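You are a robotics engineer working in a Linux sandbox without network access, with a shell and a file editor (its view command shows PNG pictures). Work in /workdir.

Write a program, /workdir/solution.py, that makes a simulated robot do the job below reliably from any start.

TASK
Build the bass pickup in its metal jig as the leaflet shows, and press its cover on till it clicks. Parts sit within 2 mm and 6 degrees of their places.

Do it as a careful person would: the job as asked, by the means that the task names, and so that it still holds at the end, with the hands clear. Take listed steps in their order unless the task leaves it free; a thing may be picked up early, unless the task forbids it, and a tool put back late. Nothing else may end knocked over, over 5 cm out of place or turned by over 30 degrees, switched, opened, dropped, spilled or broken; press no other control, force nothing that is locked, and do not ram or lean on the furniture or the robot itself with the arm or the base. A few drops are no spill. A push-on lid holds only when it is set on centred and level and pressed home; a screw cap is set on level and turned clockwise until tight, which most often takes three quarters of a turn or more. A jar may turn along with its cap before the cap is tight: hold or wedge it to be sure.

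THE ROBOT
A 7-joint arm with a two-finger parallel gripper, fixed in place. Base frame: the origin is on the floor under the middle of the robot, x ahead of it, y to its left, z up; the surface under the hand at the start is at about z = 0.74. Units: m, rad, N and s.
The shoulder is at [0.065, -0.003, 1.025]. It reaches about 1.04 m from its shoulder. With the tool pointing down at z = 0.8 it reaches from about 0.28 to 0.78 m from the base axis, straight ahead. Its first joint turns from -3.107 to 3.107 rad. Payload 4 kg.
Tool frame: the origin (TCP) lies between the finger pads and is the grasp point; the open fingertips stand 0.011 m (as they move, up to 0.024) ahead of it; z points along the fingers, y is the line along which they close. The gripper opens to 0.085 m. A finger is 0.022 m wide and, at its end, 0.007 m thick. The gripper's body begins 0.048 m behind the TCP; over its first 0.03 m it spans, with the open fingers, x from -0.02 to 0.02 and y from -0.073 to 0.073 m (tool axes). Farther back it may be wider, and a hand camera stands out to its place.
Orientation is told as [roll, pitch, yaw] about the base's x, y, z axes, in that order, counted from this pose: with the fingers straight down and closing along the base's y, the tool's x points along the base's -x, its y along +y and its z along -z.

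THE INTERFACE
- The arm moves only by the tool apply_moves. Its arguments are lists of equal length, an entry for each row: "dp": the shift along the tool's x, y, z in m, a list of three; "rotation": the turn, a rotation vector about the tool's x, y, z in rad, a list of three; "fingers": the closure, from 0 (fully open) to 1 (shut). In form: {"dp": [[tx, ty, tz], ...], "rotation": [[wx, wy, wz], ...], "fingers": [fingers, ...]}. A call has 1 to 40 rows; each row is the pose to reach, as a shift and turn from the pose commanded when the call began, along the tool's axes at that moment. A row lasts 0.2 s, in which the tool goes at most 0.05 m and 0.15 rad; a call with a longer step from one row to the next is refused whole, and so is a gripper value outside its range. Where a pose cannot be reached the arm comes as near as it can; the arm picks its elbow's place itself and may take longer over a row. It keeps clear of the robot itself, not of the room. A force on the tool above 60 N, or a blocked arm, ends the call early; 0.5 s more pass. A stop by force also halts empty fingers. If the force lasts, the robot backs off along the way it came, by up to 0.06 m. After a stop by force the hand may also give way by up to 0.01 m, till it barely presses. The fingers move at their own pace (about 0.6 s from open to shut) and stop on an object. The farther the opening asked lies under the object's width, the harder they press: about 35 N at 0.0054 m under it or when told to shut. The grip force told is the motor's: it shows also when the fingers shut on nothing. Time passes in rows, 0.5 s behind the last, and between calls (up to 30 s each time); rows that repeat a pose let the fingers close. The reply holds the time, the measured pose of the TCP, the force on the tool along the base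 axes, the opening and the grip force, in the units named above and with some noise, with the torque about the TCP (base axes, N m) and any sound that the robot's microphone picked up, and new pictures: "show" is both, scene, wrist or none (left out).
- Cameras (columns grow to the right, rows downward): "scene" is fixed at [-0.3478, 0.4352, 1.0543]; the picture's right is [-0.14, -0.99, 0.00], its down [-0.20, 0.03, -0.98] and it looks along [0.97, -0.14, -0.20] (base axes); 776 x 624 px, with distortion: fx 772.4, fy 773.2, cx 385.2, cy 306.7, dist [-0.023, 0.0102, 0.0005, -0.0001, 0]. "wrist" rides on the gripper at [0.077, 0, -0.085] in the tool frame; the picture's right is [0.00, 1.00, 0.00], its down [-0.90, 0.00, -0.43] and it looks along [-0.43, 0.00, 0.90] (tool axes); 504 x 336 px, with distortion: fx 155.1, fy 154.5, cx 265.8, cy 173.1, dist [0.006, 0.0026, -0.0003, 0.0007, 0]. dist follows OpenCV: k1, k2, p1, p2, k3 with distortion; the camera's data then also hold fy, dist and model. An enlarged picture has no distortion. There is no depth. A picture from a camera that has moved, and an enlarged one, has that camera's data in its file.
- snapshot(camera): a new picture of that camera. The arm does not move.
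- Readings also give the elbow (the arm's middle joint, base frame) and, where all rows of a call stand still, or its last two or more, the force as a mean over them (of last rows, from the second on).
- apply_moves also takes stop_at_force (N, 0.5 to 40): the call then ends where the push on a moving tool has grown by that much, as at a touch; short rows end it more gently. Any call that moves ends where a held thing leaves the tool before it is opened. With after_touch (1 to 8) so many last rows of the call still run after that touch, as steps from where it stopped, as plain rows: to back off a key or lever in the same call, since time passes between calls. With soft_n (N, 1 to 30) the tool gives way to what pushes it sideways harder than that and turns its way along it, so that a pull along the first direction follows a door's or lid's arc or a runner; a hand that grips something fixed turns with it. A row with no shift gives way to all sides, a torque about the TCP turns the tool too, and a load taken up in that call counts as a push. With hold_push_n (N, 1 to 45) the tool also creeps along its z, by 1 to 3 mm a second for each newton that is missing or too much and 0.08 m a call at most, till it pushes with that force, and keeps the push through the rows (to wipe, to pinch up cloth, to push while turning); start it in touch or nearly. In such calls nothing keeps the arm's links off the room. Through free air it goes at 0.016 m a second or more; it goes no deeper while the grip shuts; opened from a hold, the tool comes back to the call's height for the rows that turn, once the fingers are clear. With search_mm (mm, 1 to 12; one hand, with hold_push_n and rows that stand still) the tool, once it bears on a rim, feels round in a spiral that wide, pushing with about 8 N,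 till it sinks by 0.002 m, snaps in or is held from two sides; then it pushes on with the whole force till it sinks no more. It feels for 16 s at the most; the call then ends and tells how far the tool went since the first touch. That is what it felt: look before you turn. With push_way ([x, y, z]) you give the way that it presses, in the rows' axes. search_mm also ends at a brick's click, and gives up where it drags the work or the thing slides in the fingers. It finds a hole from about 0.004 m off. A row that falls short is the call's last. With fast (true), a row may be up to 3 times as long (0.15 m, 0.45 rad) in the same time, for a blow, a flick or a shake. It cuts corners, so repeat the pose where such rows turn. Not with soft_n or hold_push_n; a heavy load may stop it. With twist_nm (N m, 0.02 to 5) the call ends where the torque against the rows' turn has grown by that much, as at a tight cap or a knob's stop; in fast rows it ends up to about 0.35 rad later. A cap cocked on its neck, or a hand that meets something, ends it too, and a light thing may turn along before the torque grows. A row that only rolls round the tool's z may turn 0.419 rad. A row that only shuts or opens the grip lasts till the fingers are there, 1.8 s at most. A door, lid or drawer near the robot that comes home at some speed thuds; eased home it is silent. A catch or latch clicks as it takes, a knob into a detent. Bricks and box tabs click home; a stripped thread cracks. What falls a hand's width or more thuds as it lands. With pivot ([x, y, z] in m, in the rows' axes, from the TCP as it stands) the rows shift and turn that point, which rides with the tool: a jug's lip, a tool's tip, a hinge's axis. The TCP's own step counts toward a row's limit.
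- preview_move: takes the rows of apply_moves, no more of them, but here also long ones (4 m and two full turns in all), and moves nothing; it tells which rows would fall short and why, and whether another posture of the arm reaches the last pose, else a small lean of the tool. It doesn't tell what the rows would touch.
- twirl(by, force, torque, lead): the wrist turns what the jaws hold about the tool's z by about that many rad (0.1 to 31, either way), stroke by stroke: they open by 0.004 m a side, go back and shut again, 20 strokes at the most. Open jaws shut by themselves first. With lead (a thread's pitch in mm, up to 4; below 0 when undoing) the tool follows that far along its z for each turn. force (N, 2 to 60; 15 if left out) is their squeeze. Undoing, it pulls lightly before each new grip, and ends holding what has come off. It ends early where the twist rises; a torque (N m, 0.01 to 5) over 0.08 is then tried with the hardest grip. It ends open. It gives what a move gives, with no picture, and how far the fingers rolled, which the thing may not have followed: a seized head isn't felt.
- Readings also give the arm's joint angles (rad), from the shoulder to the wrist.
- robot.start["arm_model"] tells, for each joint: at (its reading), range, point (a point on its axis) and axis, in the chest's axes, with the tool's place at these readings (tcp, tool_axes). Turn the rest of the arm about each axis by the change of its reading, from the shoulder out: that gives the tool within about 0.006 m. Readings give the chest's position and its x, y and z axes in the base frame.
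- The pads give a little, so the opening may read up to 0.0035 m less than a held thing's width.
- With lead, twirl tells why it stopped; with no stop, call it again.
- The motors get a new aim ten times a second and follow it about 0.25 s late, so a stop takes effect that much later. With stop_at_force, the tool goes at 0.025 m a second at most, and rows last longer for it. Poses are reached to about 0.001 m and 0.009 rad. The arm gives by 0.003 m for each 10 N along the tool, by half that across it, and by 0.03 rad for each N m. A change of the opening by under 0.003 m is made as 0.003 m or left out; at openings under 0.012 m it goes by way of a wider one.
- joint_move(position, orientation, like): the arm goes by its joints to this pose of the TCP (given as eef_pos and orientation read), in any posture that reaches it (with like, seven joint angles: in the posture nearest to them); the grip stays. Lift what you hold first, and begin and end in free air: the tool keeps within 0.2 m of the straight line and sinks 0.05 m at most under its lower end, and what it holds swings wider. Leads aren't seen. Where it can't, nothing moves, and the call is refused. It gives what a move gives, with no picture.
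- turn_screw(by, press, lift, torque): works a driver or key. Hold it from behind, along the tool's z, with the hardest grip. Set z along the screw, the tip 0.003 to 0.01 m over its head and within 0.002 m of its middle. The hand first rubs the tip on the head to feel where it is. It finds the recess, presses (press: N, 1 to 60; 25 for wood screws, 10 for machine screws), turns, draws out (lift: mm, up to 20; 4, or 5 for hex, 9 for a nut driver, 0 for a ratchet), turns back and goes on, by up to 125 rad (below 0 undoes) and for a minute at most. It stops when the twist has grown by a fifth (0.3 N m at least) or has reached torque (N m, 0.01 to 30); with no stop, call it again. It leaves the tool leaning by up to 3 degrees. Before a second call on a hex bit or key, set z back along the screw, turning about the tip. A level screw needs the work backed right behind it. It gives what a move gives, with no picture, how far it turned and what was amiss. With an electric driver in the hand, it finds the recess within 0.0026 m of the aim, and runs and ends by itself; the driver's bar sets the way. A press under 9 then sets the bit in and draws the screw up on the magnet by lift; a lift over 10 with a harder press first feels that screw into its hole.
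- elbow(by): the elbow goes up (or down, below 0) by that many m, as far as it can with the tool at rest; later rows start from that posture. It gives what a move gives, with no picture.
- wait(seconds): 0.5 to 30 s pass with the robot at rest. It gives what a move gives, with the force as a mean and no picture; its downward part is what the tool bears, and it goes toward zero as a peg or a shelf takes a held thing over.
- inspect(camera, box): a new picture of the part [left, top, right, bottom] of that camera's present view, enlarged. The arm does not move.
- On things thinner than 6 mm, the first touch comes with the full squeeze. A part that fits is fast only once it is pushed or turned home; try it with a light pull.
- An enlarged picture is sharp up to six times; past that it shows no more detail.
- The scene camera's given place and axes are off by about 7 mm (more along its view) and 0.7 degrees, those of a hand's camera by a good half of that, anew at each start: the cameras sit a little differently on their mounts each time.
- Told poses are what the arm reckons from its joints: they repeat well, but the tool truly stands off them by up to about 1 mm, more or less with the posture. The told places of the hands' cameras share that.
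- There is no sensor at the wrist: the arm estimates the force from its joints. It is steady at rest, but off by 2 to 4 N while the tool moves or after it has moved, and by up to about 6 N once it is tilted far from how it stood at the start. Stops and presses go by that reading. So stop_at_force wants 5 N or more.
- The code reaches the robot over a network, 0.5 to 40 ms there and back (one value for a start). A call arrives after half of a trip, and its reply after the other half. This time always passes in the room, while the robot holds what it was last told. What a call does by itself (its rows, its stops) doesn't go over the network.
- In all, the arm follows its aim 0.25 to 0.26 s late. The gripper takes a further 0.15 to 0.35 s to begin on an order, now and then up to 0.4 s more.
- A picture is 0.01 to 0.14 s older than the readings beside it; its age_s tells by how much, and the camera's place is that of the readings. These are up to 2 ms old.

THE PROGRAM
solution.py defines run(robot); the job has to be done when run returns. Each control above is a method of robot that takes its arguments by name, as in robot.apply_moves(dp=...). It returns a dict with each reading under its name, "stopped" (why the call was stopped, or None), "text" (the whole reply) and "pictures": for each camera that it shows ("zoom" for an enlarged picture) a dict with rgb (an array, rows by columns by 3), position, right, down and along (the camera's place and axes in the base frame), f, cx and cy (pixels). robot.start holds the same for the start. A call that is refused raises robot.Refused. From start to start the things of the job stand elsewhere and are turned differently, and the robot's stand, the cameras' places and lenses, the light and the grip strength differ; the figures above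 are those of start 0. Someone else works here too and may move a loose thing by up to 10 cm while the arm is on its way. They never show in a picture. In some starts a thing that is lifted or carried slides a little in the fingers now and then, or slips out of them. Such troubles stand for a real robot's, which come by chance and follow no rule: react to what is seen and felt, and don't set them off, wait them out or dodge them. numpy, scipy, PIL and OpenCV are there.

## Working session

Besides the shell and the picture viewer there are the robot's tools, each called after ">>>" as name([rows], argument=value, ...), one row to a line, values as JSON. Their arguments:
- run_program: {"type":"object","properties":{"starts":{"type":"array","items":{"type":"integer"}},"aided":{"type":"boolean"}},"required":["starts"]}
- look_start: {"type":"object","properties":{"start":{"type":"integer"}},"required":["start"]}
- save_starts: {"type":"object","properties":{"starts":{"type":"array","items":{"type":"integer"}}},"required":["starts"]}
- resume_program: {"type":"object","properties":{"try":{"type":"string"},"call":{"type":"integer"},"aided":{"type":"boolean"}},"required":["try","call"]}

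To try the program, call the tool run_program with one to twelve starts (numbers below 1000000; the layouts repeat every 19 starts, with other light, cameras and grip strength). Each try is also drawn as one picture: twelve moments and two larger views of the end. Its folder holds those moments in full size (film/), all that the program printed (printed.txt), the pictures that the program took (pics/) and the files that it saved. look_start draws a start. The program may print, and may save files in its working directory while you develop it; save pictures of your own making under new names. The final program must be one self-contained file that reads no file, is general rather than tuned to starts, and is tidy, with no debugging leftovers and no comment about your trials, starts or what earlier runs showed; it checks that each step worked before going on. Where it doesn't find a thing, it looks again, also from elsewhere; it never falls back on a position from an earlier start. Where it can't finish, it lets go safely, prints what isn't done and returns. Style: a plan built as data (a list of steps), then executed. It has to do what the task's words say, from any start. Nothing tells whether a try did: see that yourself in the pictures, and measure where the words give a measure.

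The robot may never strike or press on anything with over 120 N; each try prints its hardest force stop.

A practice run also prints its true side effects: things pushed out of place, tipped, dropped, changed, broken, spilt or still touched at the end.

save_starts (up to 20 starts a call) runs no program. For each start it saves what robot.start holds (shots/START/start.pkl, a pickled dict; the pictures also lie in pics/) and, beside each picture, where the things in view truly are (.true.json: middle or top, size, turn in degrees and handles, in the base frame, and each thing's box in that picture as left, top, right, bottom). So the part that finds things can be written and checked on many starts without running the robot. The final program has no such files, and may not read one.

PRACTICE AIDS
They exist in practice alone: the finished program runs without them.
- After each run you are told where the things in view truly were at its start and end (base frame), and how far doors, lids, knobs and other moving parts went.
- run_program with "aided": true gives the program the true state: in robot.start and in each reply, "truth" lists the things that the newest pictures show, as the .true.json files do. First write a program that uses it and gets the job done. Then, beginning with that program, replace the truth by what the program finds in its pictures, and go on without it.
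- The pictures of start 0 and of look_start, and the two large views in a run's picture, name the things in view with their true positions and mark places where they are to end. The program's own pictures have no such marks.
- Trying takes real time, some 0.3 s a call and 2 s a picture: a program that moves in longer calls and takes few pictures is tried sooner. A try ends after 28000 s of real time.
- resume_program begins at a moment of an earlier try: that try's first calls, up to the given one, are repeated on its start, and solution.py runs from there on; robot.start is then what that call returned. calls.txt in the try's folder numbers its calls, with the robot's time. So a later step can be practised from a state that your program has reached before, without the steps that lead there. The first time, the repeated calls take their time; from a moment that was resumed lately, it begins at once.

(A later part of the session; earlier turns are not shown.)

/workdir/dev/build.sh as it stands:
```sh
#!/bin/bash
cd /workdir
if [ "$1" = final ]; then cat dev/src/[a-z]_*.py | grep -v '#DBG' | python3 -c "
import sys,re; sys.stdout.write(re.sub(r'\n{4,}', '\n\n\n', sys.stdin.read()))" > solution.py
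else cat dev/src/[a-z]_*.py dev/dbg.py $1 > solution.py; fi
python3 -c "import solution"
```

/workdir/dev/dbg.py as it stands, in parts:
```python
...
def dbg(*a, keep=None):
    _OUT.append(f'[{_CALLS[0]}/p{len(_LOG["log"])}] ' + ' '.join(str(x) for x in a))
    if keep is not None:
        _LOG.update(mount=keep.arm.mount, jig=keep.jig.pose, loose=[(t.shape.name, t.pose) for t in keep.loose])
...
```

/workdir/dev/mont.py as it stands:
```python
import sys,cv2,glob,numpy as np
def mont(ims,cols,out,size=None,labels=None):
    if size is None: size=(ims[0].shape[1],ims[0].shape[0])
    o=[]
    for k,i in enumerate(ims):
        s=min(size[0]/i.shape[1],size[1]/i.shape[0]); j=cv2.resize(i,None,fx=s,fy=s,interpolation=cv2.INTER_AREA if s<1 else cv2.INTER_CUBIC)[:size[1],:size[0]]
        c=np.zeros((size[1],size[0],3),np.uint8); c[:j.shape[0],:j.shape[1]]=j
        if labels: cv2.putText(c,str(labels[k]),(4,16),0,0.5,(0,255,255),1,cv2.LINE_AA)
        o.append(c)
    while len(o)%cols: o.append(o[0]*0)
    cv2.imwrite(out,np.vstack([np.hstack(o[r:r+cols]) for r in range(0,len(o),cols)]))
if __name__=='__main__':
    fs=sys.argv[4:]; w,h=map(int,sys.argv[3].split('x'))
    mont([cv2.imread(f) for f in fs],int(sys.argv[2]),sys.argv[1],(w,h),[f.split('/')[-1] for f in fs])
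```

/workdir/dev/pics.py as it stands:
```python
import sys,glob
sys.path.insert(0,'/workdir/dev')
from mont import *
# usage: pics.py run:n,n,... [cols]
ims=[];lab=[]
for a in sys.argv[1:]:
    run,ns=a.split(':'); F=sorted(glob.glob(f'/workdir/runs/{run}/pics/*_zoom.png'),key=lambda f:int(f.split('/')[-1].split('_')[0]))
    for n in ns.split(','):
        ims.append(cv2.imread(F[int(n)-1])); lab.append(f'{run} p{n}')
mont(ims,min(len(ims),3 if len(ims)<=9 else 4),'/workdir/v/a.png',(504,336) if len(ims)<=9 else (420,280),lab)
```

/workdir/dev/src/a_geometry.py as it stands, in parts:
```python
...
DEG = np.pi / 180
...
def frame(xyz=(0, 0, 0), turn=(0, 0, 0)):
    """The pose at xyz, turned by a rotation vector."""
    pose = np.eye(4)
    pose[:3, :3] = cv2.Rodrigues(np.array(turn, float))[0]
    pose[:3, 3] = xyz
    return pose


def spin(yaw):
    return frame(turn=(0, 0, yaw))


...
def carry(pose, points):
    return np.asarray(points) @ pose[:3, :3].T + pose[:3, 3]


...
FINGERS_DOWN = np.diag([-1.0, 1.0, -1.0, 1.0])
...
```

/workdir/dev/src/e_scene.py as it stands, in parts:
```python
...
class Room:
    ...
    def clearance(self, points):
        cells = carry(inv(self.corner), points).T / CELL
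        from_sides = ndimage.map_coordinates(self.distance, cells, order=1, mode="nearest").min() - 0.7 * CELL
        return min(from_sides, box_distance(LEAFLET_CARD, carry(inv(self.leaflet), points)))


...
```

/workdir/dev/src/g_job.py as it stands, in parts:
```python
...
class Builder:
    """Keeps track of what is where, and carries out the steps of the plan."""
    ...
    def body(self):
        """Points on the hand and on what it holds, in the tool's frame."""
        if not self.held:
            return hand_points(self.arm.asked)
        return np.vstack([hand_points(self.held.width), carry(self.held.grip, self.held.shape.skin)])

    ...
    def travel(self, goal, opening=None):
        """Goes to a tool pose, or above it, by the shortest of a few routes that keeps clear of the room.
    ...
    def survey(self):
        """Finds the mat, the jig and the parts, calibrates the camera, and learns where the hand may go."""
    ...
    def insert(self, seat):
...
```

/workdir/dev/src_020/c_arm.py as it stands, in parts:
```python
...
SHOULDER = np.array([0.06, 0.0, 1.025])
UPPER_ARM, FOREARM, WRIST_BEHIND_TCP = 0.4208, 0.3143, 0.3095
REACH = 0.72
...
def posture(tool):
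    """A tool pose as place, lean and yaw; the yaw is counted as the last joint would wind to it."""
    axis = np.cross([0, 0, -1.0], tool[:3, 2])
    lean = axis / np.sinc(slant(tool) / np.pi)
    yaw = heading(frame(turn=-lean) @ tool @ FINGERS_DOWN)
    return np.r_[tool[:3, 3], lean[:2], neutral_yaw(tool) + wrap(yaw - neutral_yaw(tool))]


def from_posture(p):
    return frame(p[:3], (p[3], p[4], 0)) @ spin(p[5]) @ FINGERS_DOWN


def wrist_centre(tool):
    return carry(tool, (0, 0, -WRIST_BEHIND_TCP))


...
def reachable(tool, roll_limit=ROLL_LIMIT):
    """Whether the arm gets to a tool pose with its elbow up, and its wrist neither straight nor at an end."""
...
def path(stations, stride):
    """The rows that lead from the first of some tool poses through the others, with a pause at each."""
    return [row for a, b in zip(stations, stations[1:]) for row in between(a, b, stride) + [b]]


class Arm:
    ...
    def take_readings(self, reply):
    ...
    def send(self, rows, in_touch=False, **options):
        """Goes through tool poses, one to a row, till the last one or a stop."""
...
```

>>> run_program(starts=[4,9,10,3], aided=true)

```text
start 4: the program ran to its end; ended at 300 s after 140 calls; force stops 0; side effects: none; picture: runs/021_start4/film.png
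truly, at the start (base frame, m): brass baseplate middle [0.319, 0.562, 0.751], turned -42.0 degrees; grey ferrite bar middle [0.257, 0.369, 0.744], turned -28.0 degrees; wound bobbin middle [0.366, 0.269, 0.746], turned 127.0 degrees; wound bobbin middle [0.217, 0.424, 0.746], turned 32.0 degrees; steel pole piece middle [0.58, 0.181, 0.751], turned 14.0 degrees; steel pole piece middle [0.407, 0.284, 0.751], turned 22.0 degrees; steel pole piece middle [0.437, 0.156, 0.751], turned -66.0 degrees; steel pole piece middle [0.392, 0.519, 0.751], turned 80.0 degrees; steel pole piece middle [0.627, 0.382, 0.751], turned -121.0 degrees; steel pole piece middle [0.256, 0.312, 0.751], turned -130.0 degrees; steel pole piece middle [0.399, 0.152, 0.751], turned -118.0 degrees; steel pole piece middle [0.28, 0.259, 0.751], turned -108.0 degrees; cream bass pickup cover middle [0.53, 0.457, 0.751], turned 155.0 degrees; hand brush middle [0.05, 0.594, 0.889], turned -43.0 degrees; pole block middle [0.501, 0.253, 0.748], turned -45.0 degrees
truly, at the end (base frame, m): brass baseplate middle [0.433, 0.406, 0.769], turned 135.0 degrees; grey ferrite bar middle [0.434, 0.406, 0.765], turned -45.0 degrees; wound bobbin middle [0.432, 0.394, 0.777], turned 131.0 degrees; wound bobbin middle [0.217, 0.424, 0.746], turned 32.0 degrees; steel pole piece middle [0.58, 0.181, 0.751], turned 14.0 degrees; steel pole piece middle [0.407, 0.284, 0.751], turned 22.0 degrees; steel pole piece middle [0.437, 0.156, 0.751], turned -66.0 degrees; steel pole piece middle [0.392, 0.519, 0.751], turned 80.0 degrees; steel pole piece middle [0.627, 0.382, 0.751], turned -121.0 degrees; steel pole piece middle [0.256, 0.312, 0.751], turned -130.0 degrees; steel pole piece middle [0.399, 0.152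, 0.751], turned -118.0 degrees; steel pole piece middle [0.28, 0.259, 0.751], turned -108.0 degrees; cream bass pickup cover middle [0.53, 0.457, 0.751], turned 155.0 degrees; pole block middle [0.501, 0.253, 0.748], turned -45.0 degrees
Trying to set in the rear bobbin: the bobbin left the fingers.
Trying to set in the rear bobbin: the rear bobbin is not in its seat.
Trying to set in the rear bobbin: there is no clear way for the hand.
Trying to set in the rear bobbin: there is no clear way for the hand.
Trying to set in the rear bobbin: there is no clear way for the hand.
Trying to set in the rear bobbin: there is no clear way for the hand.
Trying to set in the rear bobbin: there is no clear way for the hand.
Trying to set in the rear bobbin: there is no clear way for the hand.
Not done: set in the rear bobbin; set in the front bobbin; set in pole 1 of the rear bobbin; set in pole 2 of the rear bobbin; set in pole 3 of the rear bobbin; set in pole 4 of the rear bobbin; set in pole 1 of the front bobbin; set in pole 2 of the front bobbin; set in pole 3 of the front bobbin; set in pole 4 of the front bobbin; set in the cover; press the cover till it clicks; take the hand away.

start 9: the program ran to its end; ended at 1272 s after 551 calls; force stops 0; side effects: none; picture: runs/021_start9/film.png
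truly, at the start (base frame, m): brass baseplate middle [0.268, 0.448, 0.751], turned -62.0 degrees; grey ferrite bar middle [0.155, 0.467, 0.744], turned -78.0 degrees; wound bobbin middle [0.467, 0.568, 0.746], turned 23.0 degrees; wound bobbin middle [0.349, 0.292, 0.746], turned 144.0 degrees; steel pole piece middle [0.397, 0.417, 0.751], turned 146.0 degrees; steel pole piece middle [0.312, 0.62, 0.751], turned -28.0 degrees; steel pole piece middle [0.527, 0.259, 0.751], turned -73.0 degrees; steel pole piece middle [0.502, 0.52, 0.751], turned -34.0 degrees; steel pole piece middle [0.613, 0.451, 0.751], turned 86.0 degrees; steel pole piece middle [0.479, 0.46, 0.751], turned 96.0 degrees; steel pole piece middle [0.419, 0.605, 0.751], turned -84.0 degrees; steel pole piece middle [0.441, 0.557, 0.751], turned -53.0 degrees; cream bass pickup cover middle [0.623, 0.32, 0.751], turned -23.0 degrees; pole block middle [0.465, 0.359, 0.748], turned -45.0 degrees; hand brush middle [0.014, 0.7, 0.889], turned -43.0 degrees; bass pickup leaflet middle [0.598, 0.689, 0.873], turned -40.0 degrees
truly, at the end (base frame, m): brass baseplate middle [0.398, 0.512, 0.769], turned -45.0 degrees; wound bobbin middle [0.39, 0.505, 0.775], turned 135.0 degrees; wound bobbin middle [0.405, 0.52, 0.775], turned 135.0 degrees; steel pole piece middle [0.396, 0.498, 0.772], turned -148.0 degrees; steel pole piece middle [0.41, 0.484, 0.772], turned -88.0 degrees; steel pole piece middle [0.385, 0.54, 0.772], turned -89.0 degrees; steel pole piece middle [0.383, 0.511, 0.772], turned 21.0 degrees; steel pole piece middle [0.37, 0.525, 0.772], turned 41.0 degrees; steel pole piece middle [0.399, 0.527, 0.772], turned 85.0 degrees; steel pole piece middle [0.412, 0.513, 0.772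], turned -90.0 degrees; steel pole piece middle [0.426, 0.5, 0.772], turned -2.0 degrees; cream bass pickup cover middle [0.398, 0.512, 0.772], turned -45.0 degrees; pole block middle [0.465, 0.359, 0.748], turned -45.0 degrees
Trying to set in the front bobbin: the bobbin left the fingers.
Trying to set in pole 1 of the rear bobbin: the pole piece left the fingers.
Trying to set in pole 1 of the rear bobbin: pole 1 of the rear bobbin is not in its seat.
Trying to set in pole 3 of the rear bobbin: the pole piece left the fingers.
Trying to set in pole 4 of the rear bobbin: the pole piece left the fingers.
Trying to set in pole 3 of the front bobbin: the pole piece left the fingers.
Trying to set in pole 3 of the front bobbin: the arm fell short of its aim (stopped in row 8: the arm was blocked (upper arm on something outside); the commanded pose is now the measured one).
Trying to set in pole 3 of the front bobbin: the arm fell short of its aim (stopped in row 2: the arm was blocked (upper arm on something outside); the commanded pose is now the measured one).
Trying to set in pole 3 of the front bobbin: the arm fell short of its aim (it was not stopped).
Trying to set in pole 4 of the front bobbin: the arm fell short of its aim (stopped in row 22: the arm was blocked (upper arm on something outside); the commanded pose is now the measured one).
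Trying to set in pole 4 of the front bobbin: the arm fell short of its aim (stopped in row 3: the arm was blocked (upper arm on something outside); the commanded pose is now the measured one).
Trying to set in the cover: the cover left the fingers.
The pickup is built and its cover has clicked.

start 10: the program ran to its end; ended at 830 s after 385 calls; force stops 0; side effects: none; picture: runs/021_start10/film.png
truly, at the start (base frame, m): brass baseplate middle [0.462, 0.631, 0.751], turned 144.0 degrees; grey ferrite bar middle [0.36, 0.722, 0.744], turned 178.0 degrees; wound bobbin middle [0.315, 0.636, 0.746], turned 74.0 degrees; wound bobbin middle [0.195, 0.594, 0.746], turned -131.0 degrees; steel pole piece middle [0.414, 0.413, 0.751], turned 31.0 degrees; steel pole piece middle [0.586, 0.467, 0.751], turned 40.0 degrees; steel pole piece middle [0.519, 0.567, 0.751], turned -94.0 degrees; steel pole piece middle [0.29, 0.363, 0.751], turned 56.0 degrees; steel pole piece middle [0.522, 0.335, 0.751], turned -87.0 degrees; steel pole piece middle [0.252, 0.68, 0.751], turned 84.0 degrees; steel pole piece middle [0.241, 0.449, 0.751], turned -81.0 degrees; steel pole piece middle [0.4, 0.353, 0.751], turned -63.0 degrees; cream bass pickup cover middle [0.34, 0.455, 0.751], turned -94.0 degrees; pole block middle [0.5, 0.395, 0.748], turned -45.0 degrees
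truly, at the end (base frame, m): brass baseplate middle [0.433, 0.547, 0.769], turned -45.0 degrees; grey ferrite bar middle [0.433, 0.547, 0.765], turned -45.0 degrees; wound bobbin middle [0.353, 0.624, 0.755], turned 128.0 degrees; wound bobbin middle [0.441, 0.555, 0.775], turned -45.0 degrees; steel pole piece middle [0.414, 0.413, 0.751], turned 31.0 degrees; steel pole piece middle [0.586, 0.467, 0.751], turned 40.0 degrees; steel pole piece middle [0.519, 0.567, 0.751], turned -94.0 degrees; steel pole piece middle [0.29, 0.363, 0.751], turned 56.0 degrees; steel pole piece middle [0.522, 0.335, 0.751], turned -87.0 degrees; steel pole piece middle [0.252, 0.68, 0.751], turned 84.0 degrees; steel pole piece middle [0.241, 0.449, 0.751], turned -81.0 degrees; steel pole piece middle [0.4, 0.353, 0.751], turned -63.0 degrees; cream bass pickup cover middle [0.34, 0.455, 0.751], turned -94.0 degrees; pole block middle [0.5, 0.395, 0.748], turned -45.0 degrees; bass pickup leaflet middle [0.587, 0.727, 0.873], turned -44.0 degrees
Trying to set in the rear bobbin: the bobbin left the fingers.
Trying to set in the front bobbin: no bobbin is where the hand can take it.
Trying to set in the front bobbin: no bobbin is where the hand can take it.
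Trying to set in the front bobbin: no bobbin is where the hand can take it.
Trying to set in the front bobbin: no bobbin is where the hand can take it.
Trying to set in the front bobbin: no bobbin is where the hand can take it.
Trying to set in the front bobbin: no bobbin is where the hand can take it.
Trying to set in the front bobbin: no bobbin is where the hand can take it.
Trying to set in the front bobbin: the bobbin left the fingers.
Not done: set in the front bobbin; set in pole 1 of the rear bobbin; set in pole 2 of the rear bobbin; set in pole 3 of the rear bobbin; set in pole 4 of the rear bobbin; set in pole 1 of the front bobbin; set in pole 2 of the front bobbin; set in pole 3 of the front bobbin; set in pole 4 of the front bobbin; set in the cover; press the cover till it clicks; take the hand away.

start 3: the program ran to its end; ended at 1260 s after 573 calls; force stops 0; side effects: none; picture: runs/021_start3/film.png
truly, at the start (base frame, m): brass baseplate middle [0.458, 0.582, 0.751], turned -32.0 degrees; grey ferrite bar middle [0.591, 0.433, 0.744], turned -63.0 degrees; wound bobbin middle [0.38, 0.41, 0.746], turned 137.0 degrees; wound bobbin middle [0.315, 0.369, 0.746], turned -175.0 degrees; steel pole piece middle [0.639, 0.357, 0.751], turned -1.0 degrees; steel pole piece middle [0.255, 0.387, 0.751], turned 172.0 degrees; steel pole piece middle [0.319, 0.553, 0.751], turned -94.0 degrees; steel pole piece middle [0.468, 0.33, 0.751], turned -116.0 degrees; steel pole piece middle [0.457, 0.262, 0.751], turned -176.0 degrees; steel pole piece middle [0.425, 0.3, 0.751], turned 101.0 degrees; steel pole piece middle [0.473, 0.296, 0.751], turned -147.0 degrees; steel pole piece middle [0.415, 0.344, 0.751], turned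 -74.0 degrees; cream bass pickup cover middle [0.703, 0.316, 0.751], turned -18.0 degrees; pole block middle [0.571, 0.253, 0.748], turned -45.0 degrees
truly, at the end (base frame, m): brass baseplate middle [0.504, 0.406, 0.769], turned 135.0 degrees; wound bobbin middle [0.496, 0.398, 0.775], turned 135.0 degrees; wound bobbin middle [0.512, 0.414, 0.775], turned 135.0 degrees; steel pole piece middle [0.476, 0.418, 0.772], turned 128.0 degrees; steel pole piece middle [0.516, 0.378, 0.772], turned 2.0 degrees; steel pole piece middle [0.503, 0.392, 0.772], turned 86.0 degrees; steel pole piece middle [0.519, 0.407, 0.772], turned -118.0 degrees; steel pole piece middle [0.532, 0.394, 0.772], turned -177.0 degrees; steel pole piece middle [0.505, 0.421, 0.772], turned 86.0 degrees; steel pole piece middle [0.492, 0.434, 0.772], turned -149.0 degrees; steel pole piece middle [0.489, 0.405, 0.772], turned 10.0 degrees; cream bass pickup cover middle [0.504, 0.406, 0.772], turned -45.0 degrees; pole block middle [0.571, 0.253, 0.748], turned -45.0 degrees
Trying to set in the rear bobbin: the bobbin left the fingers.
Trying to set in the front bobbin: the bobbin left the fingers.
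Trying to set in pole 4 of the rear bobbin: the pole piece left the fingers.
Trying to set in pole 1 of the front bobbin: the pole piece left the fingers.
Trying to set in pole 1 of the front bobbin: pole 1 of the front bobbin is not in its seat.
Trying to set in pole 4 of the front bobbin: no pole piece is where the hand can take it.
Trying to set in pole 4 of the front bobbin: the pole piece left the fingers.
Trying to set in pole 4 of the front bobbin: the fingers did not close on the pole piece.
Trying to set in pole 4 of the front bobbin: the fingers did not close on the pole piece.
Trying to set in pole 4 of the front bobbin: the fingers did not close on the pole piece.
Trying to set in the cover: the fingers did not close on the cover.
The pickup is built and its cover has clicked.
```

```bash
cd /workdir; F='grep -v travel'; echo ==4; grep -A26 CHAOS runs/021_start4/dbg.txt | cut -c1-150 | head -24; echo ==9; grep -B12 -A3 "upper arm" runs/021_start9/dbg.txt | cut -c1-150 | head -24; echo ==10;  grep -A70 CHAOS runs/021_start10/dbg.txt | $F | grep "CHAOS\|retr\|cand\|pick\|PRINT\|look" | cut -c1-150 | head -20; ls runs/021_start9/
```

```text
==4
[88/p33] CHAOS the rear bobbin [ 1.37 11.06 51.15 -0.29  0.   -0.26]
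[88/p33] PRINT Trying to set in the rear bobbin: the bobbin left the fingers.
[90/p34] guide [-1.06  0.05 -0.   -0.   -0.   -0.08] 0.38
[90/p34] seated [-0.48  0.84 -0.27 -1.35 -0.5   0.26] 0.24
[90/p34] PRINT Trying to set in the rear bobbin: the rear bobbin is not in its seat.
[91/p34] travel [0.02 0.02 0.02 0.02 0.02]
[94/p35] travel [0.02 0.02 0.02 0.02 0.02]
[96/p36] travel [0.02 0.02 0.02 0.02 0.02]
[98/p37]   cand 0.012 0.4 0.51 [434.15 395.33 771.38 -21.74 -32.6  128.74] True
[98/p37] retrieve bobbin [441.87 412.53 768.53  -0.    -0.   -45.26] [434.15 395.33 771.38 -21.74 -32.6  128.74]
[98/p37] pick [ 20.38  -2.08  31.76  -0.   179.56  12.56] cost 14.1 open 33 slant 39
[98/p37] travel [-1. -1. -1. -1. -1.]
[98/p37] PRINT Trying to set in the rear bobbin: there is no clear way for the hand.
[99/p37] travel [0.02 0.02 0.02 0.02 0.02]
[102/p38] travel [0.02 0.02 0.02 0.02 0.02]
[104/p39] travel [0.02 0.02 0.02 0.02 0.02]
[106/p40]   cand 0.012 0.37 0.52 [434.25 395.29 771.16 -22.01 -32.45 128.75] True
[106/p40] retrieve bobbin [434.15 395.33 771.38 -21.74 -32.6  128.74] [434.25 395.29 771.16 -22.01 -32.45 128.75]
[106/p40] pick [ 20.39  -2.08  31.76  -0.   179.56  12.56] cost 20.3 open 33 slant 39
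[106/p40] travel [-1. -1. -1. -1. -1.]
[106/p40] PRINT Trying to set in the rear bobbin: there is no clear way for the hand.
[107/p40] travel [0.02 0.02 0.02 0.02 0.02]
[110/p41] travel [0.02 0.02 0.02 0.02 0.02]
[112/p42] travel [0.02 0.02 0.02 0.02 0.02]
==9
[347/p85]   cand 0.0095 0.47 0.35 [394.15 553.15 756.16  20.14  -6.85 142.9 ] False
[347/p85]   cand 0.0095 0.47 0.36 [397.33 550.6  755.    22.77  -7.57 141.77] False
[347/p85]   cand 0.0095 0.47 0.39 [395.14 551.63 756.63  11.25  -3.6  141.51] True
[347/p85] retrieve pole piece [452.23 492.17 792.16  -0.01  -0.02 -41.42] [395.14 551.63 756.63  11.25  -3.6  141.51]
[347/p85] travel [0.02 0.02 0.02 0.02 0.02]
[349/p86] look pole piece [498.14 528.35 739.69  -0.     0.    37.26] [-1.04  1.37]
[349/p86] pick [  -0.     -0.     24.82    0.   -180.     -0.  ] cost 25.9 open 21 slant 0
[349/p86] travel [0.02 0.02 0.02 0.02 0.02]
[353/p86] shut 9.2 [-0.8 -0.9 -0.4] [-0.56 -0.74 -0.35 -0.17  0.11 -0.05]
[354/p86] travel [0.02 0.02 0.02 0.02 0.02]
[357/p86] aside [526.93 463.08 739.76   0.     0.   -89.83] 1.2 [-1.3 -0.9  3.1]
[359/p86] travel [ 0.01 -1.    0.01  0.01 -1.  ]
[360/p86]    ! stopped in row 8: the arm was blocked (upper arm on something outside); the commanded pose is now the measured one None 
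[360/p86] PRINT Trying to set in pole 3 of the front bobbin: the arm fell short of its aim (stopped in row 8: the arm was blocked (upper arm on someth
[361/p86] travel [ 0.01 -1.    0.01  0.01 -1.  ]
[362/p86]    ! stopped in row 2: the arm was blocked (upper arm on something outside); the commanded pose is now the measured one None 
[362/p86] PRINT Trying to set in pole 3 of the front bobbin: the arm fell short of its aim (stopped in row 2: the arm was blocked (upper arm on someth
[363/p86] travel [0.02 0.02 0.02 0.02 0.02]
[366/p87] look pole piece [526.93 463.08 739.76   0.     0.   -89.83] [ 1.17 -1.46]
[366/p87] pick [  0.     0.    24.85   0.   180.     0.  ] cost 25.5 open 21 slant 0
--
[435/p94] guide [-0.25  0.98  0.   -0.   -0.   -0.12] 0.75
[435/p94] seated [-0.02 -0.12 -0.02  0.    0.   -0.  ] 0.99
[438/p94] touch 0.37 [-0.9 -2.4  5.9]
==10
[117/p35] CHAOS the rear bobbin [-13.55   7.29  52.19  -0.3   -0.37  -5.52]
[117/p35] PRINT Trying to set in the rear bobbin: the bobbin left the fingers.
[126/p38] retrieve bobbin [428.57 561.59 792.15  -0.43  -0.23 -50.55] None
[128/p39] look bobbin [194.49 593.53 740.36   0.     0.    48.47] [0.08 0.  ]
[128/p39] pick [ -17.53    1.46   36.42    2.41 -163.17   17.15] cost 18.3 open 33 slant 20
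[141/p40] look bobbin [ 237.69  596.22  739.96   -0.     -0.   -179.86] [-0.21  0.91]
[141/p40] pick [   0.84    0.     30.21   -0.   -172.      0.  ] cost 2.5 open 33 slant 8
[173/p53] look bobbin [355.44 609.93 739.99  -0.     0.   150.85] None
[173/p53] PRINT Trying to set in the front bobbin: no bobbin is where the hand can take it.
[181/p56] retrieve bobbin [340.15 454.84 739.92   0.     0.    85.94] None
[187/p59] retrieve bobbin [500.19 395.08 739.41   0.     0.    44.99] None
[193/p62] retrieve bobbin [432.99 546.85 739.96   0.     0.   -45.03] None
[204/p71] PRINT Trying to set in the front bobbin: no bobbin is where the hand can take it.
[211/p74]   cand 0.012 0.35 0.33 [328.11 455.62 750.69   4.73   5.04  85.81] False
[211/p74] retrieve bobbin [339.89 455.26 740.04   0.     0.    85.79] None
[217/p77] retrieve bobbin [499.81 395.08 739.49   0.     0.    44.9 ] None
[223/p80] retrieve bobbin [432.99 546.85 739.96   0.     0.   -45.03] None
[234/p89] PRINT Trying to set in the front bobbin: no bobbin is where the hand can take it.
[241/p92] retrieve bobbin [340.48 455.66 740.22  -0.    -0.    85.91] None
[383/p171] CHAOS the front bobbin [ -1.18 -11.23  52.6    0.     0.02  -0.06]
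calls.txt
dbg.txt
film
film.png
log.pkl
pics
printed.txt
solution.py
```

```bash
cd /workdir; python3 dev/pics.py 021_start4:34,35,36,37 021_start10:36,37,38,53 021_start9:85; grep -v travel runs/021_start9/dbg.txt | grep -A12 "353/p86\|4[0-9][0-9]/p.*upper" | grep "upper\|aside\|look\|pick" | cut -c1-130; cat dev/u5.py | head -40; sed -n '355,364p' runs/021_start9/calls.txt | cut -c1-200
```

```text
[357/p86] aside [526.93 463.08 739.76   0.     0.   -89.83] 1.2 [-1.3 -0.9  3.1]
[360/p86]    ! stopped in row 8: the arm was blocked (upper arm on something outside); the commanded pose is now the measured one 
[360/p86] PRINT Trying to set in pole 3 of the front bobbin: the arm fell short of its aim (stopped in row 8: the arm was blocked 
[362/p86]    ! stopped in row 2: the arm was blocked (upper arm on something outside); the commanded pose is now the measured one 
[362/p86] PRINT Trying to set in pole 3 of the front bobbin: the arm fell short of its aim (stopped in row 2: the arm was blocked 
[366/p87] look pole piece [526.93 463.08 739.76   0.     0.   -89.83] [ 1.17 -1.46]
[366/p87] pick [  0.     0.    24.85   0.   180.     0.  ] cost 25.5 open 21 slant 0
[374/p87] aside [526.93 463.08 739.76   0.     0.   -44.83] 1.1 [-0.6  0.   2.1]
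[380/p88] look pole piece [526.93 463.08 739.76   0.     0.   -44.83] [-1.   -0.02]
[380/p88] pick [   0.     -0.     24.79   -0.   -180.     -0.  ] cost 25.2 open 21 slant 0
[453/p95]    ! stopped in row 22: the arm was blocked (upper arm on something outside); the commanded pose is now the measured one
[453/p95] PRINT Trying to set in pole 4 of the front bobbin: the arm fell short of its aim (stopped in row 22: the arm was blocked
[455/p95]    ! stopped in row 3: the arm was blocked (upper arm on something outside); the commanded pose is now the measured one 
[455/p95] PRINT Trying to set in pole 4 of the front bobbin: the arm fell short of its aim (stopped in row 3: the arm was blocked 
[458/p96] look pole piece [512.75 477.18 739.76   0.     0.   -89.83] [1.09 0.72]
[458/p96] pick [  0.     0.    24.87   0.   180.    -0.  ] cost 25.5 open 21 slant 0
[466/p96] aside [526.93 463.08 739.76   0.     0.   -44.83] 0.9 [-0.7 -1.8  0.6]
[472/p97] look pole piece [526.93 463.08 739.76   0.     0.   -44.83] [-1.07 -0.13]
[472/p97] pick [   4.56   -0.     35.19    0.   -138.     -0.  ] cost 16.6 open 21 slant 48
[480/p97] aside [526.93 463.08 739.76   0.     0.    90.17] 1.9 [ 0.3 -4.7  3.3]
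[486/p98] look pole piece [526.93 463.08 739.76   0.     0.    90.17] [ 0.6  -0.55]
[486/p98] pick [  -0.     0.    36.5    0.  -180.    -0. ] cost 0.0 open 21 slant 0
from rp import *
D,P,T=load('013_start8'); b=[t for t in T if t.shape is BLOCK][0]
V=[p for p in P if in_view(p,b)>.5 and p.tag!='over']; print([(p.tag,round(in_view(p,b),2)) for p in V])
def model(d): return np.vstack([rectangle(0,0,16,d[0],d[1],40,20,2)]+[arc(i*d[2],j*d[3],16,d[4],16) for i in(-1.5,-.5,.5,1.5) for j in(-1,1)])
best=max(((a,c) for a in np.arange(30,42,1.) for c in np.arange(12,22,1.)),key=lambda k:sum(p.agreement(b.pose,model([75,36,*k,5.2])[120:],MM).sum() for p in V)); print(best)
d=np.array([75,36,*best,5.2]); V=[(p,b.pose) for p in V]; n=5
for sig in (1.5,1,.6,.4,.3):
    ms=[p.shows(carry(T,model(d)[:,:3])) for p,T in V]
    ob=[p.match(inv(p.camera)@T,model(d)[m],sig*MM) for (p,T),m in zip(V,ms)]
    def res(x):
        E=model(d+x[:n]*1e3); R,W=zip(*[p.misfit(inv(p.camera)@T@to_pose(x[n+6*j:][:6]),E[m],o,sig*MM) for j,((p,T),o,m) in enumerate(zip(V,ob,ms))])
        return np.r_[np.concatenate(R)/1e-4,x[:n]/.01,x[n:]/np.tile(slack(2,2,.5,0,0,1),len(V))],np.r_[np.concatenate(W),np.ones(len(x))]
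    x=least_squares(res,n+6*len(V)); d+=x[:n]*1e3; V=[(p,T@to_pose(x[n+6*j:][:6])) for j,(p,T) in enumerate(V)]
print(d)
355 626.4 s apply_moves
356 627.5 s apply_moves
357 629.9 s apply_moves
358 631.4 s apply_moves
359 633.3 s apply_moves
360 649.8 s apply_moves
361 650.7 s apply_moves
362 667.4 s apply_moves
363 668.3 s apply_moves
364 685.9 s apply_moves
```

View /workdir/v/a.png

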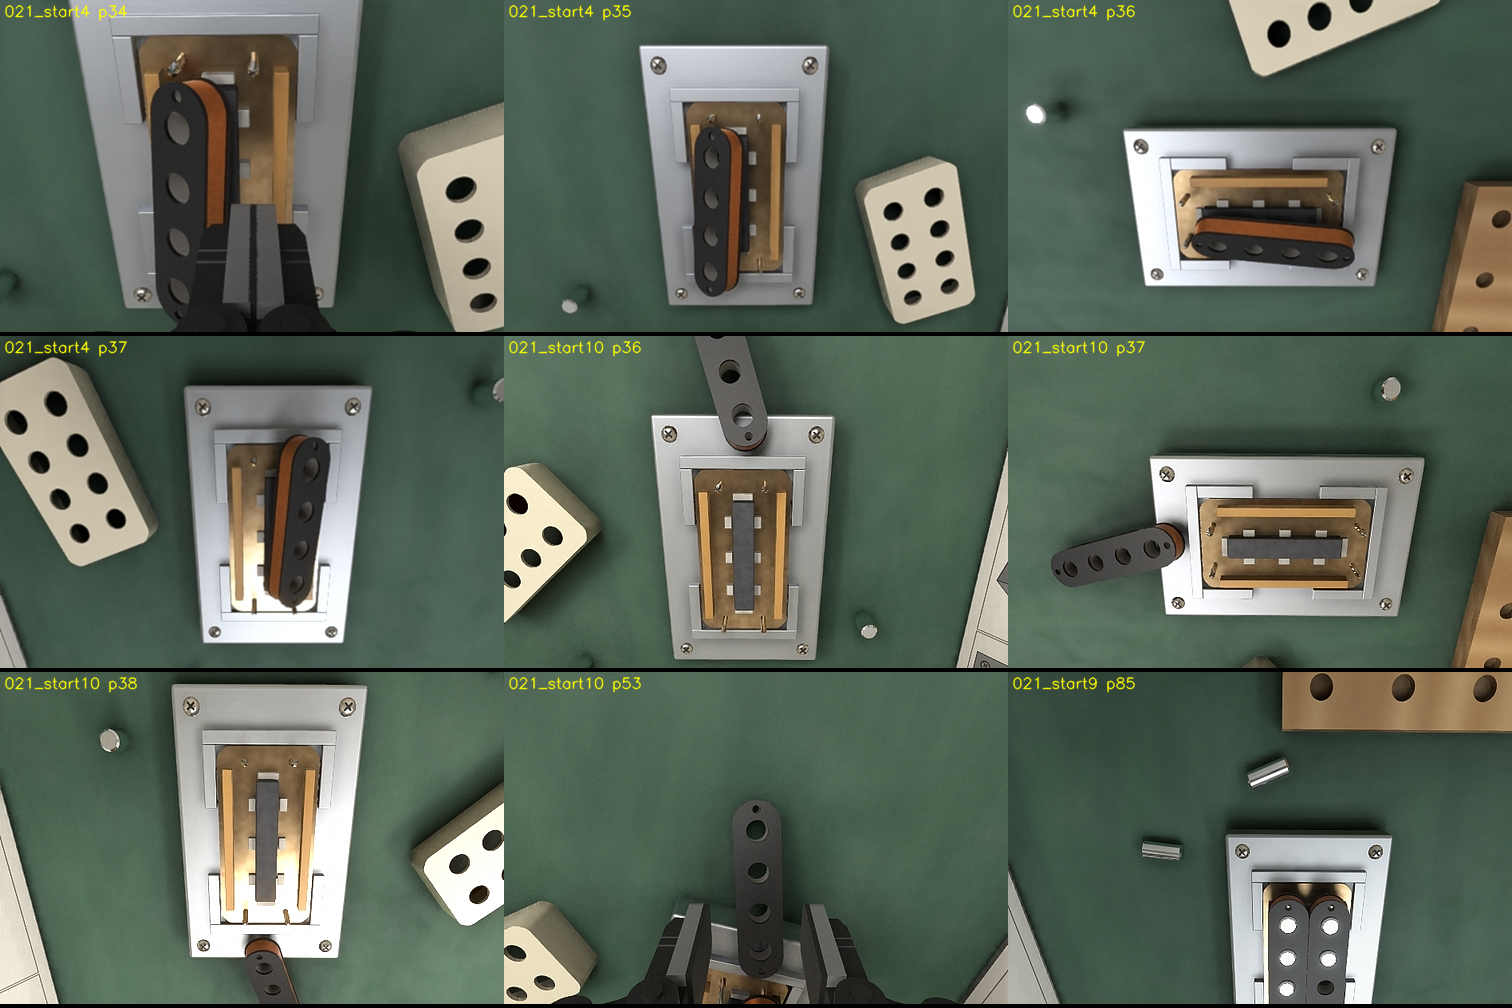

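```bash
cd /workdir; ls runs/021_start9/film; cat > dev/x_ik.py <<'E'

def _run(robot):
    b = Builder(robot); b.survey(); arm = b.arm
    for r in (0.70, 0.52):
      base = frame((r * .707, r * .707, b.mat.z + .085))
      for az in (0, 45, 68, 90, 112, 135, 180, -45, -90, -135):
        for lean in (45,):
            # az: which way the fingers point, counted from outward
            d = 45 * DEG + az * DEG
            tool = base @ spin(d) @ frame(turn=(0, -lean * DEG, 0)) @ spin(np.pi) @ FINGERS_DOWN
            x, y, z = wrist_centre(tool) - SHOULDER; span = norm([x, y, z])
            if span > REACH or b.room.clearance(carry(tool, b.body())) < .005: dbg('IK', r, az, 'skip', round(span, 2)); continue
            dip = np.arccos((span ** 2 + FOREARM ** 2 - UPPER_ARM ** 2) / (2 * span * FOREARM)) - np.arcsin(z / span)
            w = (spin(np.arctan2(y, x)) @ frame(turn=(0, np.pi / 2 + dip, 0))).T @ tool
            p = posture(tool); p[3:5] = 0
            try: b.travel(from_posture(p))
            except Trouble as t: dbg('IK', r, az, t); continue
            arm.take_readings(robot.elbow(by=.4)); arm.aim = arm.pose; j0 = np.array(arm.joints)
            rows = path([arm.aim, tool], .025); o = []
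            for i in range(0, len(rows), 2):
                arm.send(rows[i:i + 2]); o.append(round(arm.joints[2], 1))
                if abs(arm.joints[2]) > 1.3 or arm.stopped: break
            dbg('IK', r, az, 'ok' if reachable(tool) else 'NO', 'w', w[:3, 2], 'j', np.array(arm.joints), o, arm.stopped)
            arm.send(path([arm.aim, from_posture(p)], .025))
E
dev/build.sh dev/x_ik.py; python3 - <<'E'
import cv2,glob,sys
sys.path.insert(0,'dev'); from mont import *
F=sorted(glob.glob('runs/021_start9/film/*'))
mont([cv2.imread(f) for f in F[5:9]],2,'v/a.png',(600,450),[f.split('/')[-1] for f in F[5:9]])
E
```

```text
00_0s.png
01_39s.png
02_90s.png
03_134s.png
04_190s.png
05_278s.png
06_348s.png
07_488s.png
08_720s.png
09_976s.png
10_1103s.png
11_1272s.png
```

View /workdir/v/a.png

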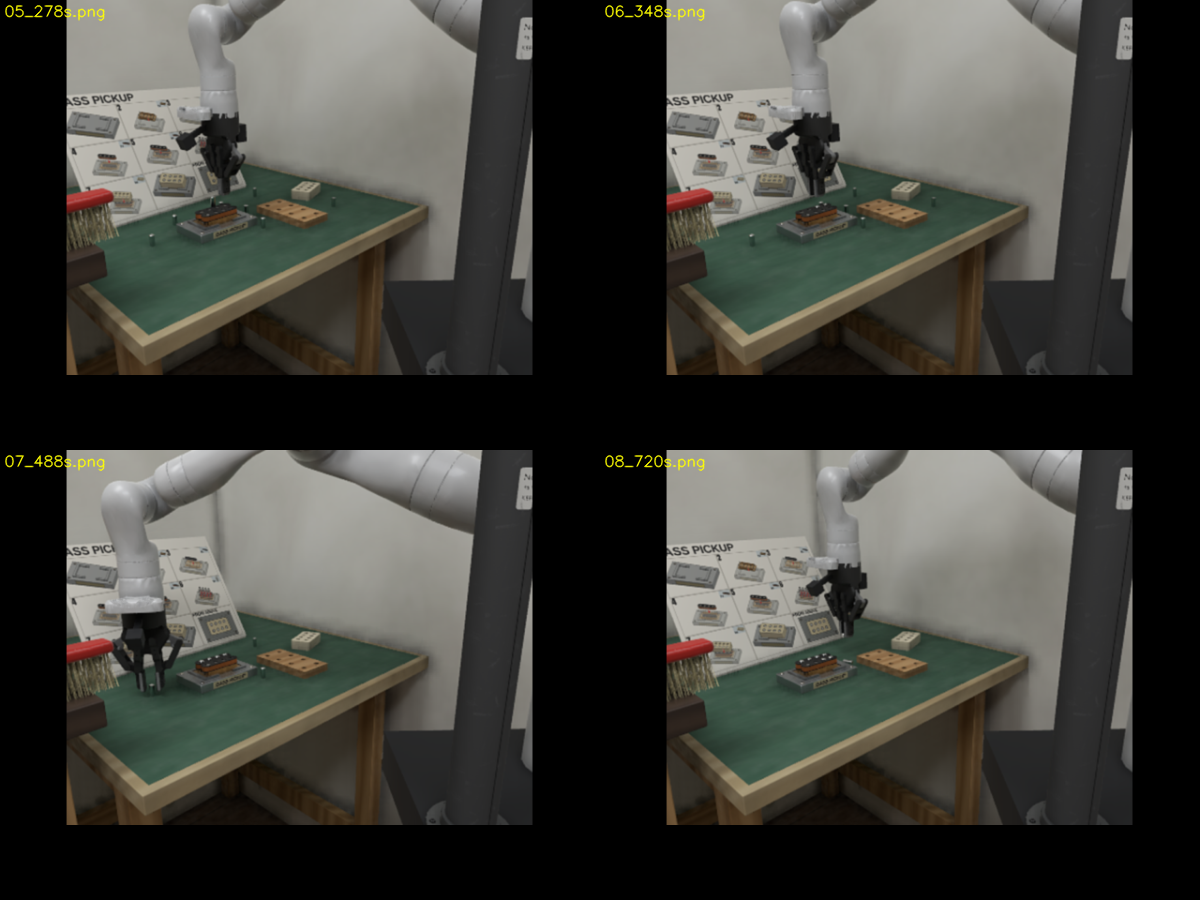

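>>> run_program(starts=[9])

```text
start 9: the program ran to its end; ended at 239 s after 156 calls; force stops 0; side effects: none; picture: runs/022_start9/film.png
truly, at the start (base frame, m): brass baseplate middle [0.268, 0.448, 0.751], turned -62.0 degrees; grey ferrite bar middle [0.155, 0.467, 0.744], turned -78.0 degrees; wound bobbin middle [0.467, 0.568, 0.746], turned 23.0 degrees; wound bobbin middle [0.349, 0.292, 0.746], turned 144.0 degrees; steel pole piece middle [0.397, 0.417, 0.751], turned 146.0 degrees; steel pole piece middle [0.312, 0.62, 0.751], turned -28.0 degrees; steel pole piece middle [0.527, 0.259, 0.751], turned -73.0 degrees; steel pole piece middle [0.502, 0.52, 0.751], turned -34.0 degrees; steel pole piece middle [0.613, 0.451, 0.751], turned 86.0 degrees; steel pole piece middle [0.479, 0.46, 0.751], turned 96.0 degrees; steel pole piece middle [0.419, 0.605, 0.751], turned -84.0 degrees; steel pole piece middle [0.441, 0.557, 0.751], turned -53.0 degrees; cream bass pickup cover middle [0.623, 0.32, 0.751], turned -23.0 degrees; pole block middle [0.465, 0.359, 0.748], turned -45.0 degrees; hand brush middle [0.014, 0.7, 0.889], turned -43.0 degrees; bass pickup leaflet middle [0.598, 0.689, 0.873], turned -40.0 degrees
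truly, at the end (base frame, m): brass baseplate middle [0.268, 0.448, 0.751], turned -62.0 degrees; grey ferrite bar middle [0.155, 0.467, 0.744], turned -78.0 degrees; wound bobbin middle [0.467, 0.568, 0.746], turned 23.0 degrees; wound bobbin middle [0.349, 0.292, 0.746], turned 144.0 degrees; steel pole piece middle [0.397, 0.417, 0.751], turned 146.0 degrees; steel pole piece middle [0.312, 0.62, 0.751], turned -28.0 degrees; steel pole piece middle [0.527, 0.259, 0.751], turned -73.0 degrees; steel pole piece middle [0.502, 0.52, 0.751], turned -34.0 degrees; steel pole piece middle [0.613, 0.451, 0.751], turned 86.0 degrees; steel pole piece middle [0.479, 0.46, 0.751], turned 96.0 degrees; steel pole piece middle [0.419, 0.605, 0.751], turned -84.0 degrees; steel pole piece middle [0.441, 0.557, 0.751], turned -53.0 degrees; cream bass pickup cover middle [0.623, 0.32, 0.751], turned -23.0 degrees; pole block middle [0.465, 0.359, 0.748], turned -45.0 degrees; bass pickup leaflet middle [0.598, 0.689, 0.873], turned -40.0 degrees
```

```bash
cd /workdir; grep "IK\|Trace\|Error" runs/022_start9/dbg.txt | cut -d' ' -f2- | cut -c1-190
```

```text
IK 0.7 0 NO w [-0.3  -0.07  0.95] j [ 0.94  0.78  0.09  1.89 -0.09 -0.3  -0.03] [0.1, 0.1, 0.1, 0.1] None
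IK 0.7 45 ok w [0.13 0.6  0.79] j [ 0.14  1.04 -0.75  1.59 -0.22  0.26  1.32] [-0.2, -0.3, -0.6, -0.8] None
IK 0.7 68 ok w [0.49 0.7  0.52] j [ 0.21  1.13 -0.65  1.24 -0.29  0.8   1.68] [-0.2, -0.4, -0.6, -0.6] None
IK 0.7 90 ok w [0.72 0.68 0.12] j [ 0.35  1.28 -0.57  0.76 -0.23  1.34  1.85] [-0.3, -0.4, -0.5, -0.6] None
IK 0.7 112 skip 0.76
IK 0.7 135 skip 0.82
IK 0.7 180 skip 0.88
IK 0.7 -45 ok w [ 0.25 -0.65  0.72] j [ 1.62  1.07  0.86  1.53  0.01  0.41 -1.24] [0.4, 0.5, 0.8, 0.9] None
IK 0.7 -90 ok w [ 0.75 -0.66 -0.05] j [ 1.31  1.34  0.63  0.57  0.14  1.54 -1.86] [0.4, 0.5, 0.6, 0.6] None
IK 0.7 -135 skip 0.84
IK 0.52 0 NO w [-0.69 -0.11  0.72] j [ 1.19  0.67  0.34  2.48  0.07 -0.76 -0.3 ] [-0.1, 0.1, 0.3, 0.3] None
IK 0.52 45 ok w [-0.13  0.64  0.76] j [-0.03  0.84 -0.85  2.16  0.07 -0.03  1.03] [-0.4, -0.6, -0.8, -0.9] stopped in row 2: the arm was blocked (upper arm on something outside); the command
IK 0.52 68 ok w [0.3  0.71 0.64] j [-0.03  0.89 -0.71  1.9  -0.42  0.48  1.9 ] [-0.2, -0.4, -0.7, -0.7] stopped in row 2: the arm was blocked (upper arm on something outside); the commanded 
IK 0.52 90 ok w [0.62 0.66 0.42] j [ 0.08  0.98 -0.6   1.61 -0.32  0.92  2.08] [-0.3, -0.4, -0.6, -0.6] None
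IK 0.52 112 ok w [0.81 0.56 0.16] j [ 0.23  1.07 -0.55  1.32 -0.18  1.28  2.2 ] [-0.3, -0.5, -0.5, -0.5] None
IK 0.52 135 ok w [ 0.91  0.4  -0.11] j [ 0.48  1.13 -0.3   1.02 -0.2   1.63  2.49] [-0.2, -0.3, -0.3, -0.3] None
IK 0.52 180 NO w [ 0.9   0.04 -0.43] j [ 0.77  1.28 -0.27  0.64  0.15  2.01  2.97] [-0.2, -0.3, -0.3, -0.3] None
IK 0.52 -45 ok w [ 0.07 -0.69  0.72] j [ 1.97  0.94  0.97  2.12  0.15  0.14 -1.49] [0.3, 0.6, 0.9, 1.0] None
IK 0.52 -90 ok w [ 0.72 -0.62  0.3 ] j [ 1.69  1.03  0.74  1.51  0.12  1.07 -2.  ] [0.5, 0.6, 0.7, 0.7] None
IK 0.52 -135 ok w [ 0.92 -0.33 -0.21] j [ 1.3   1.2   0.59  0.92 -0.08  1.75 -2.43] [0.5, 0.6, 0.6, 0.6] None
```

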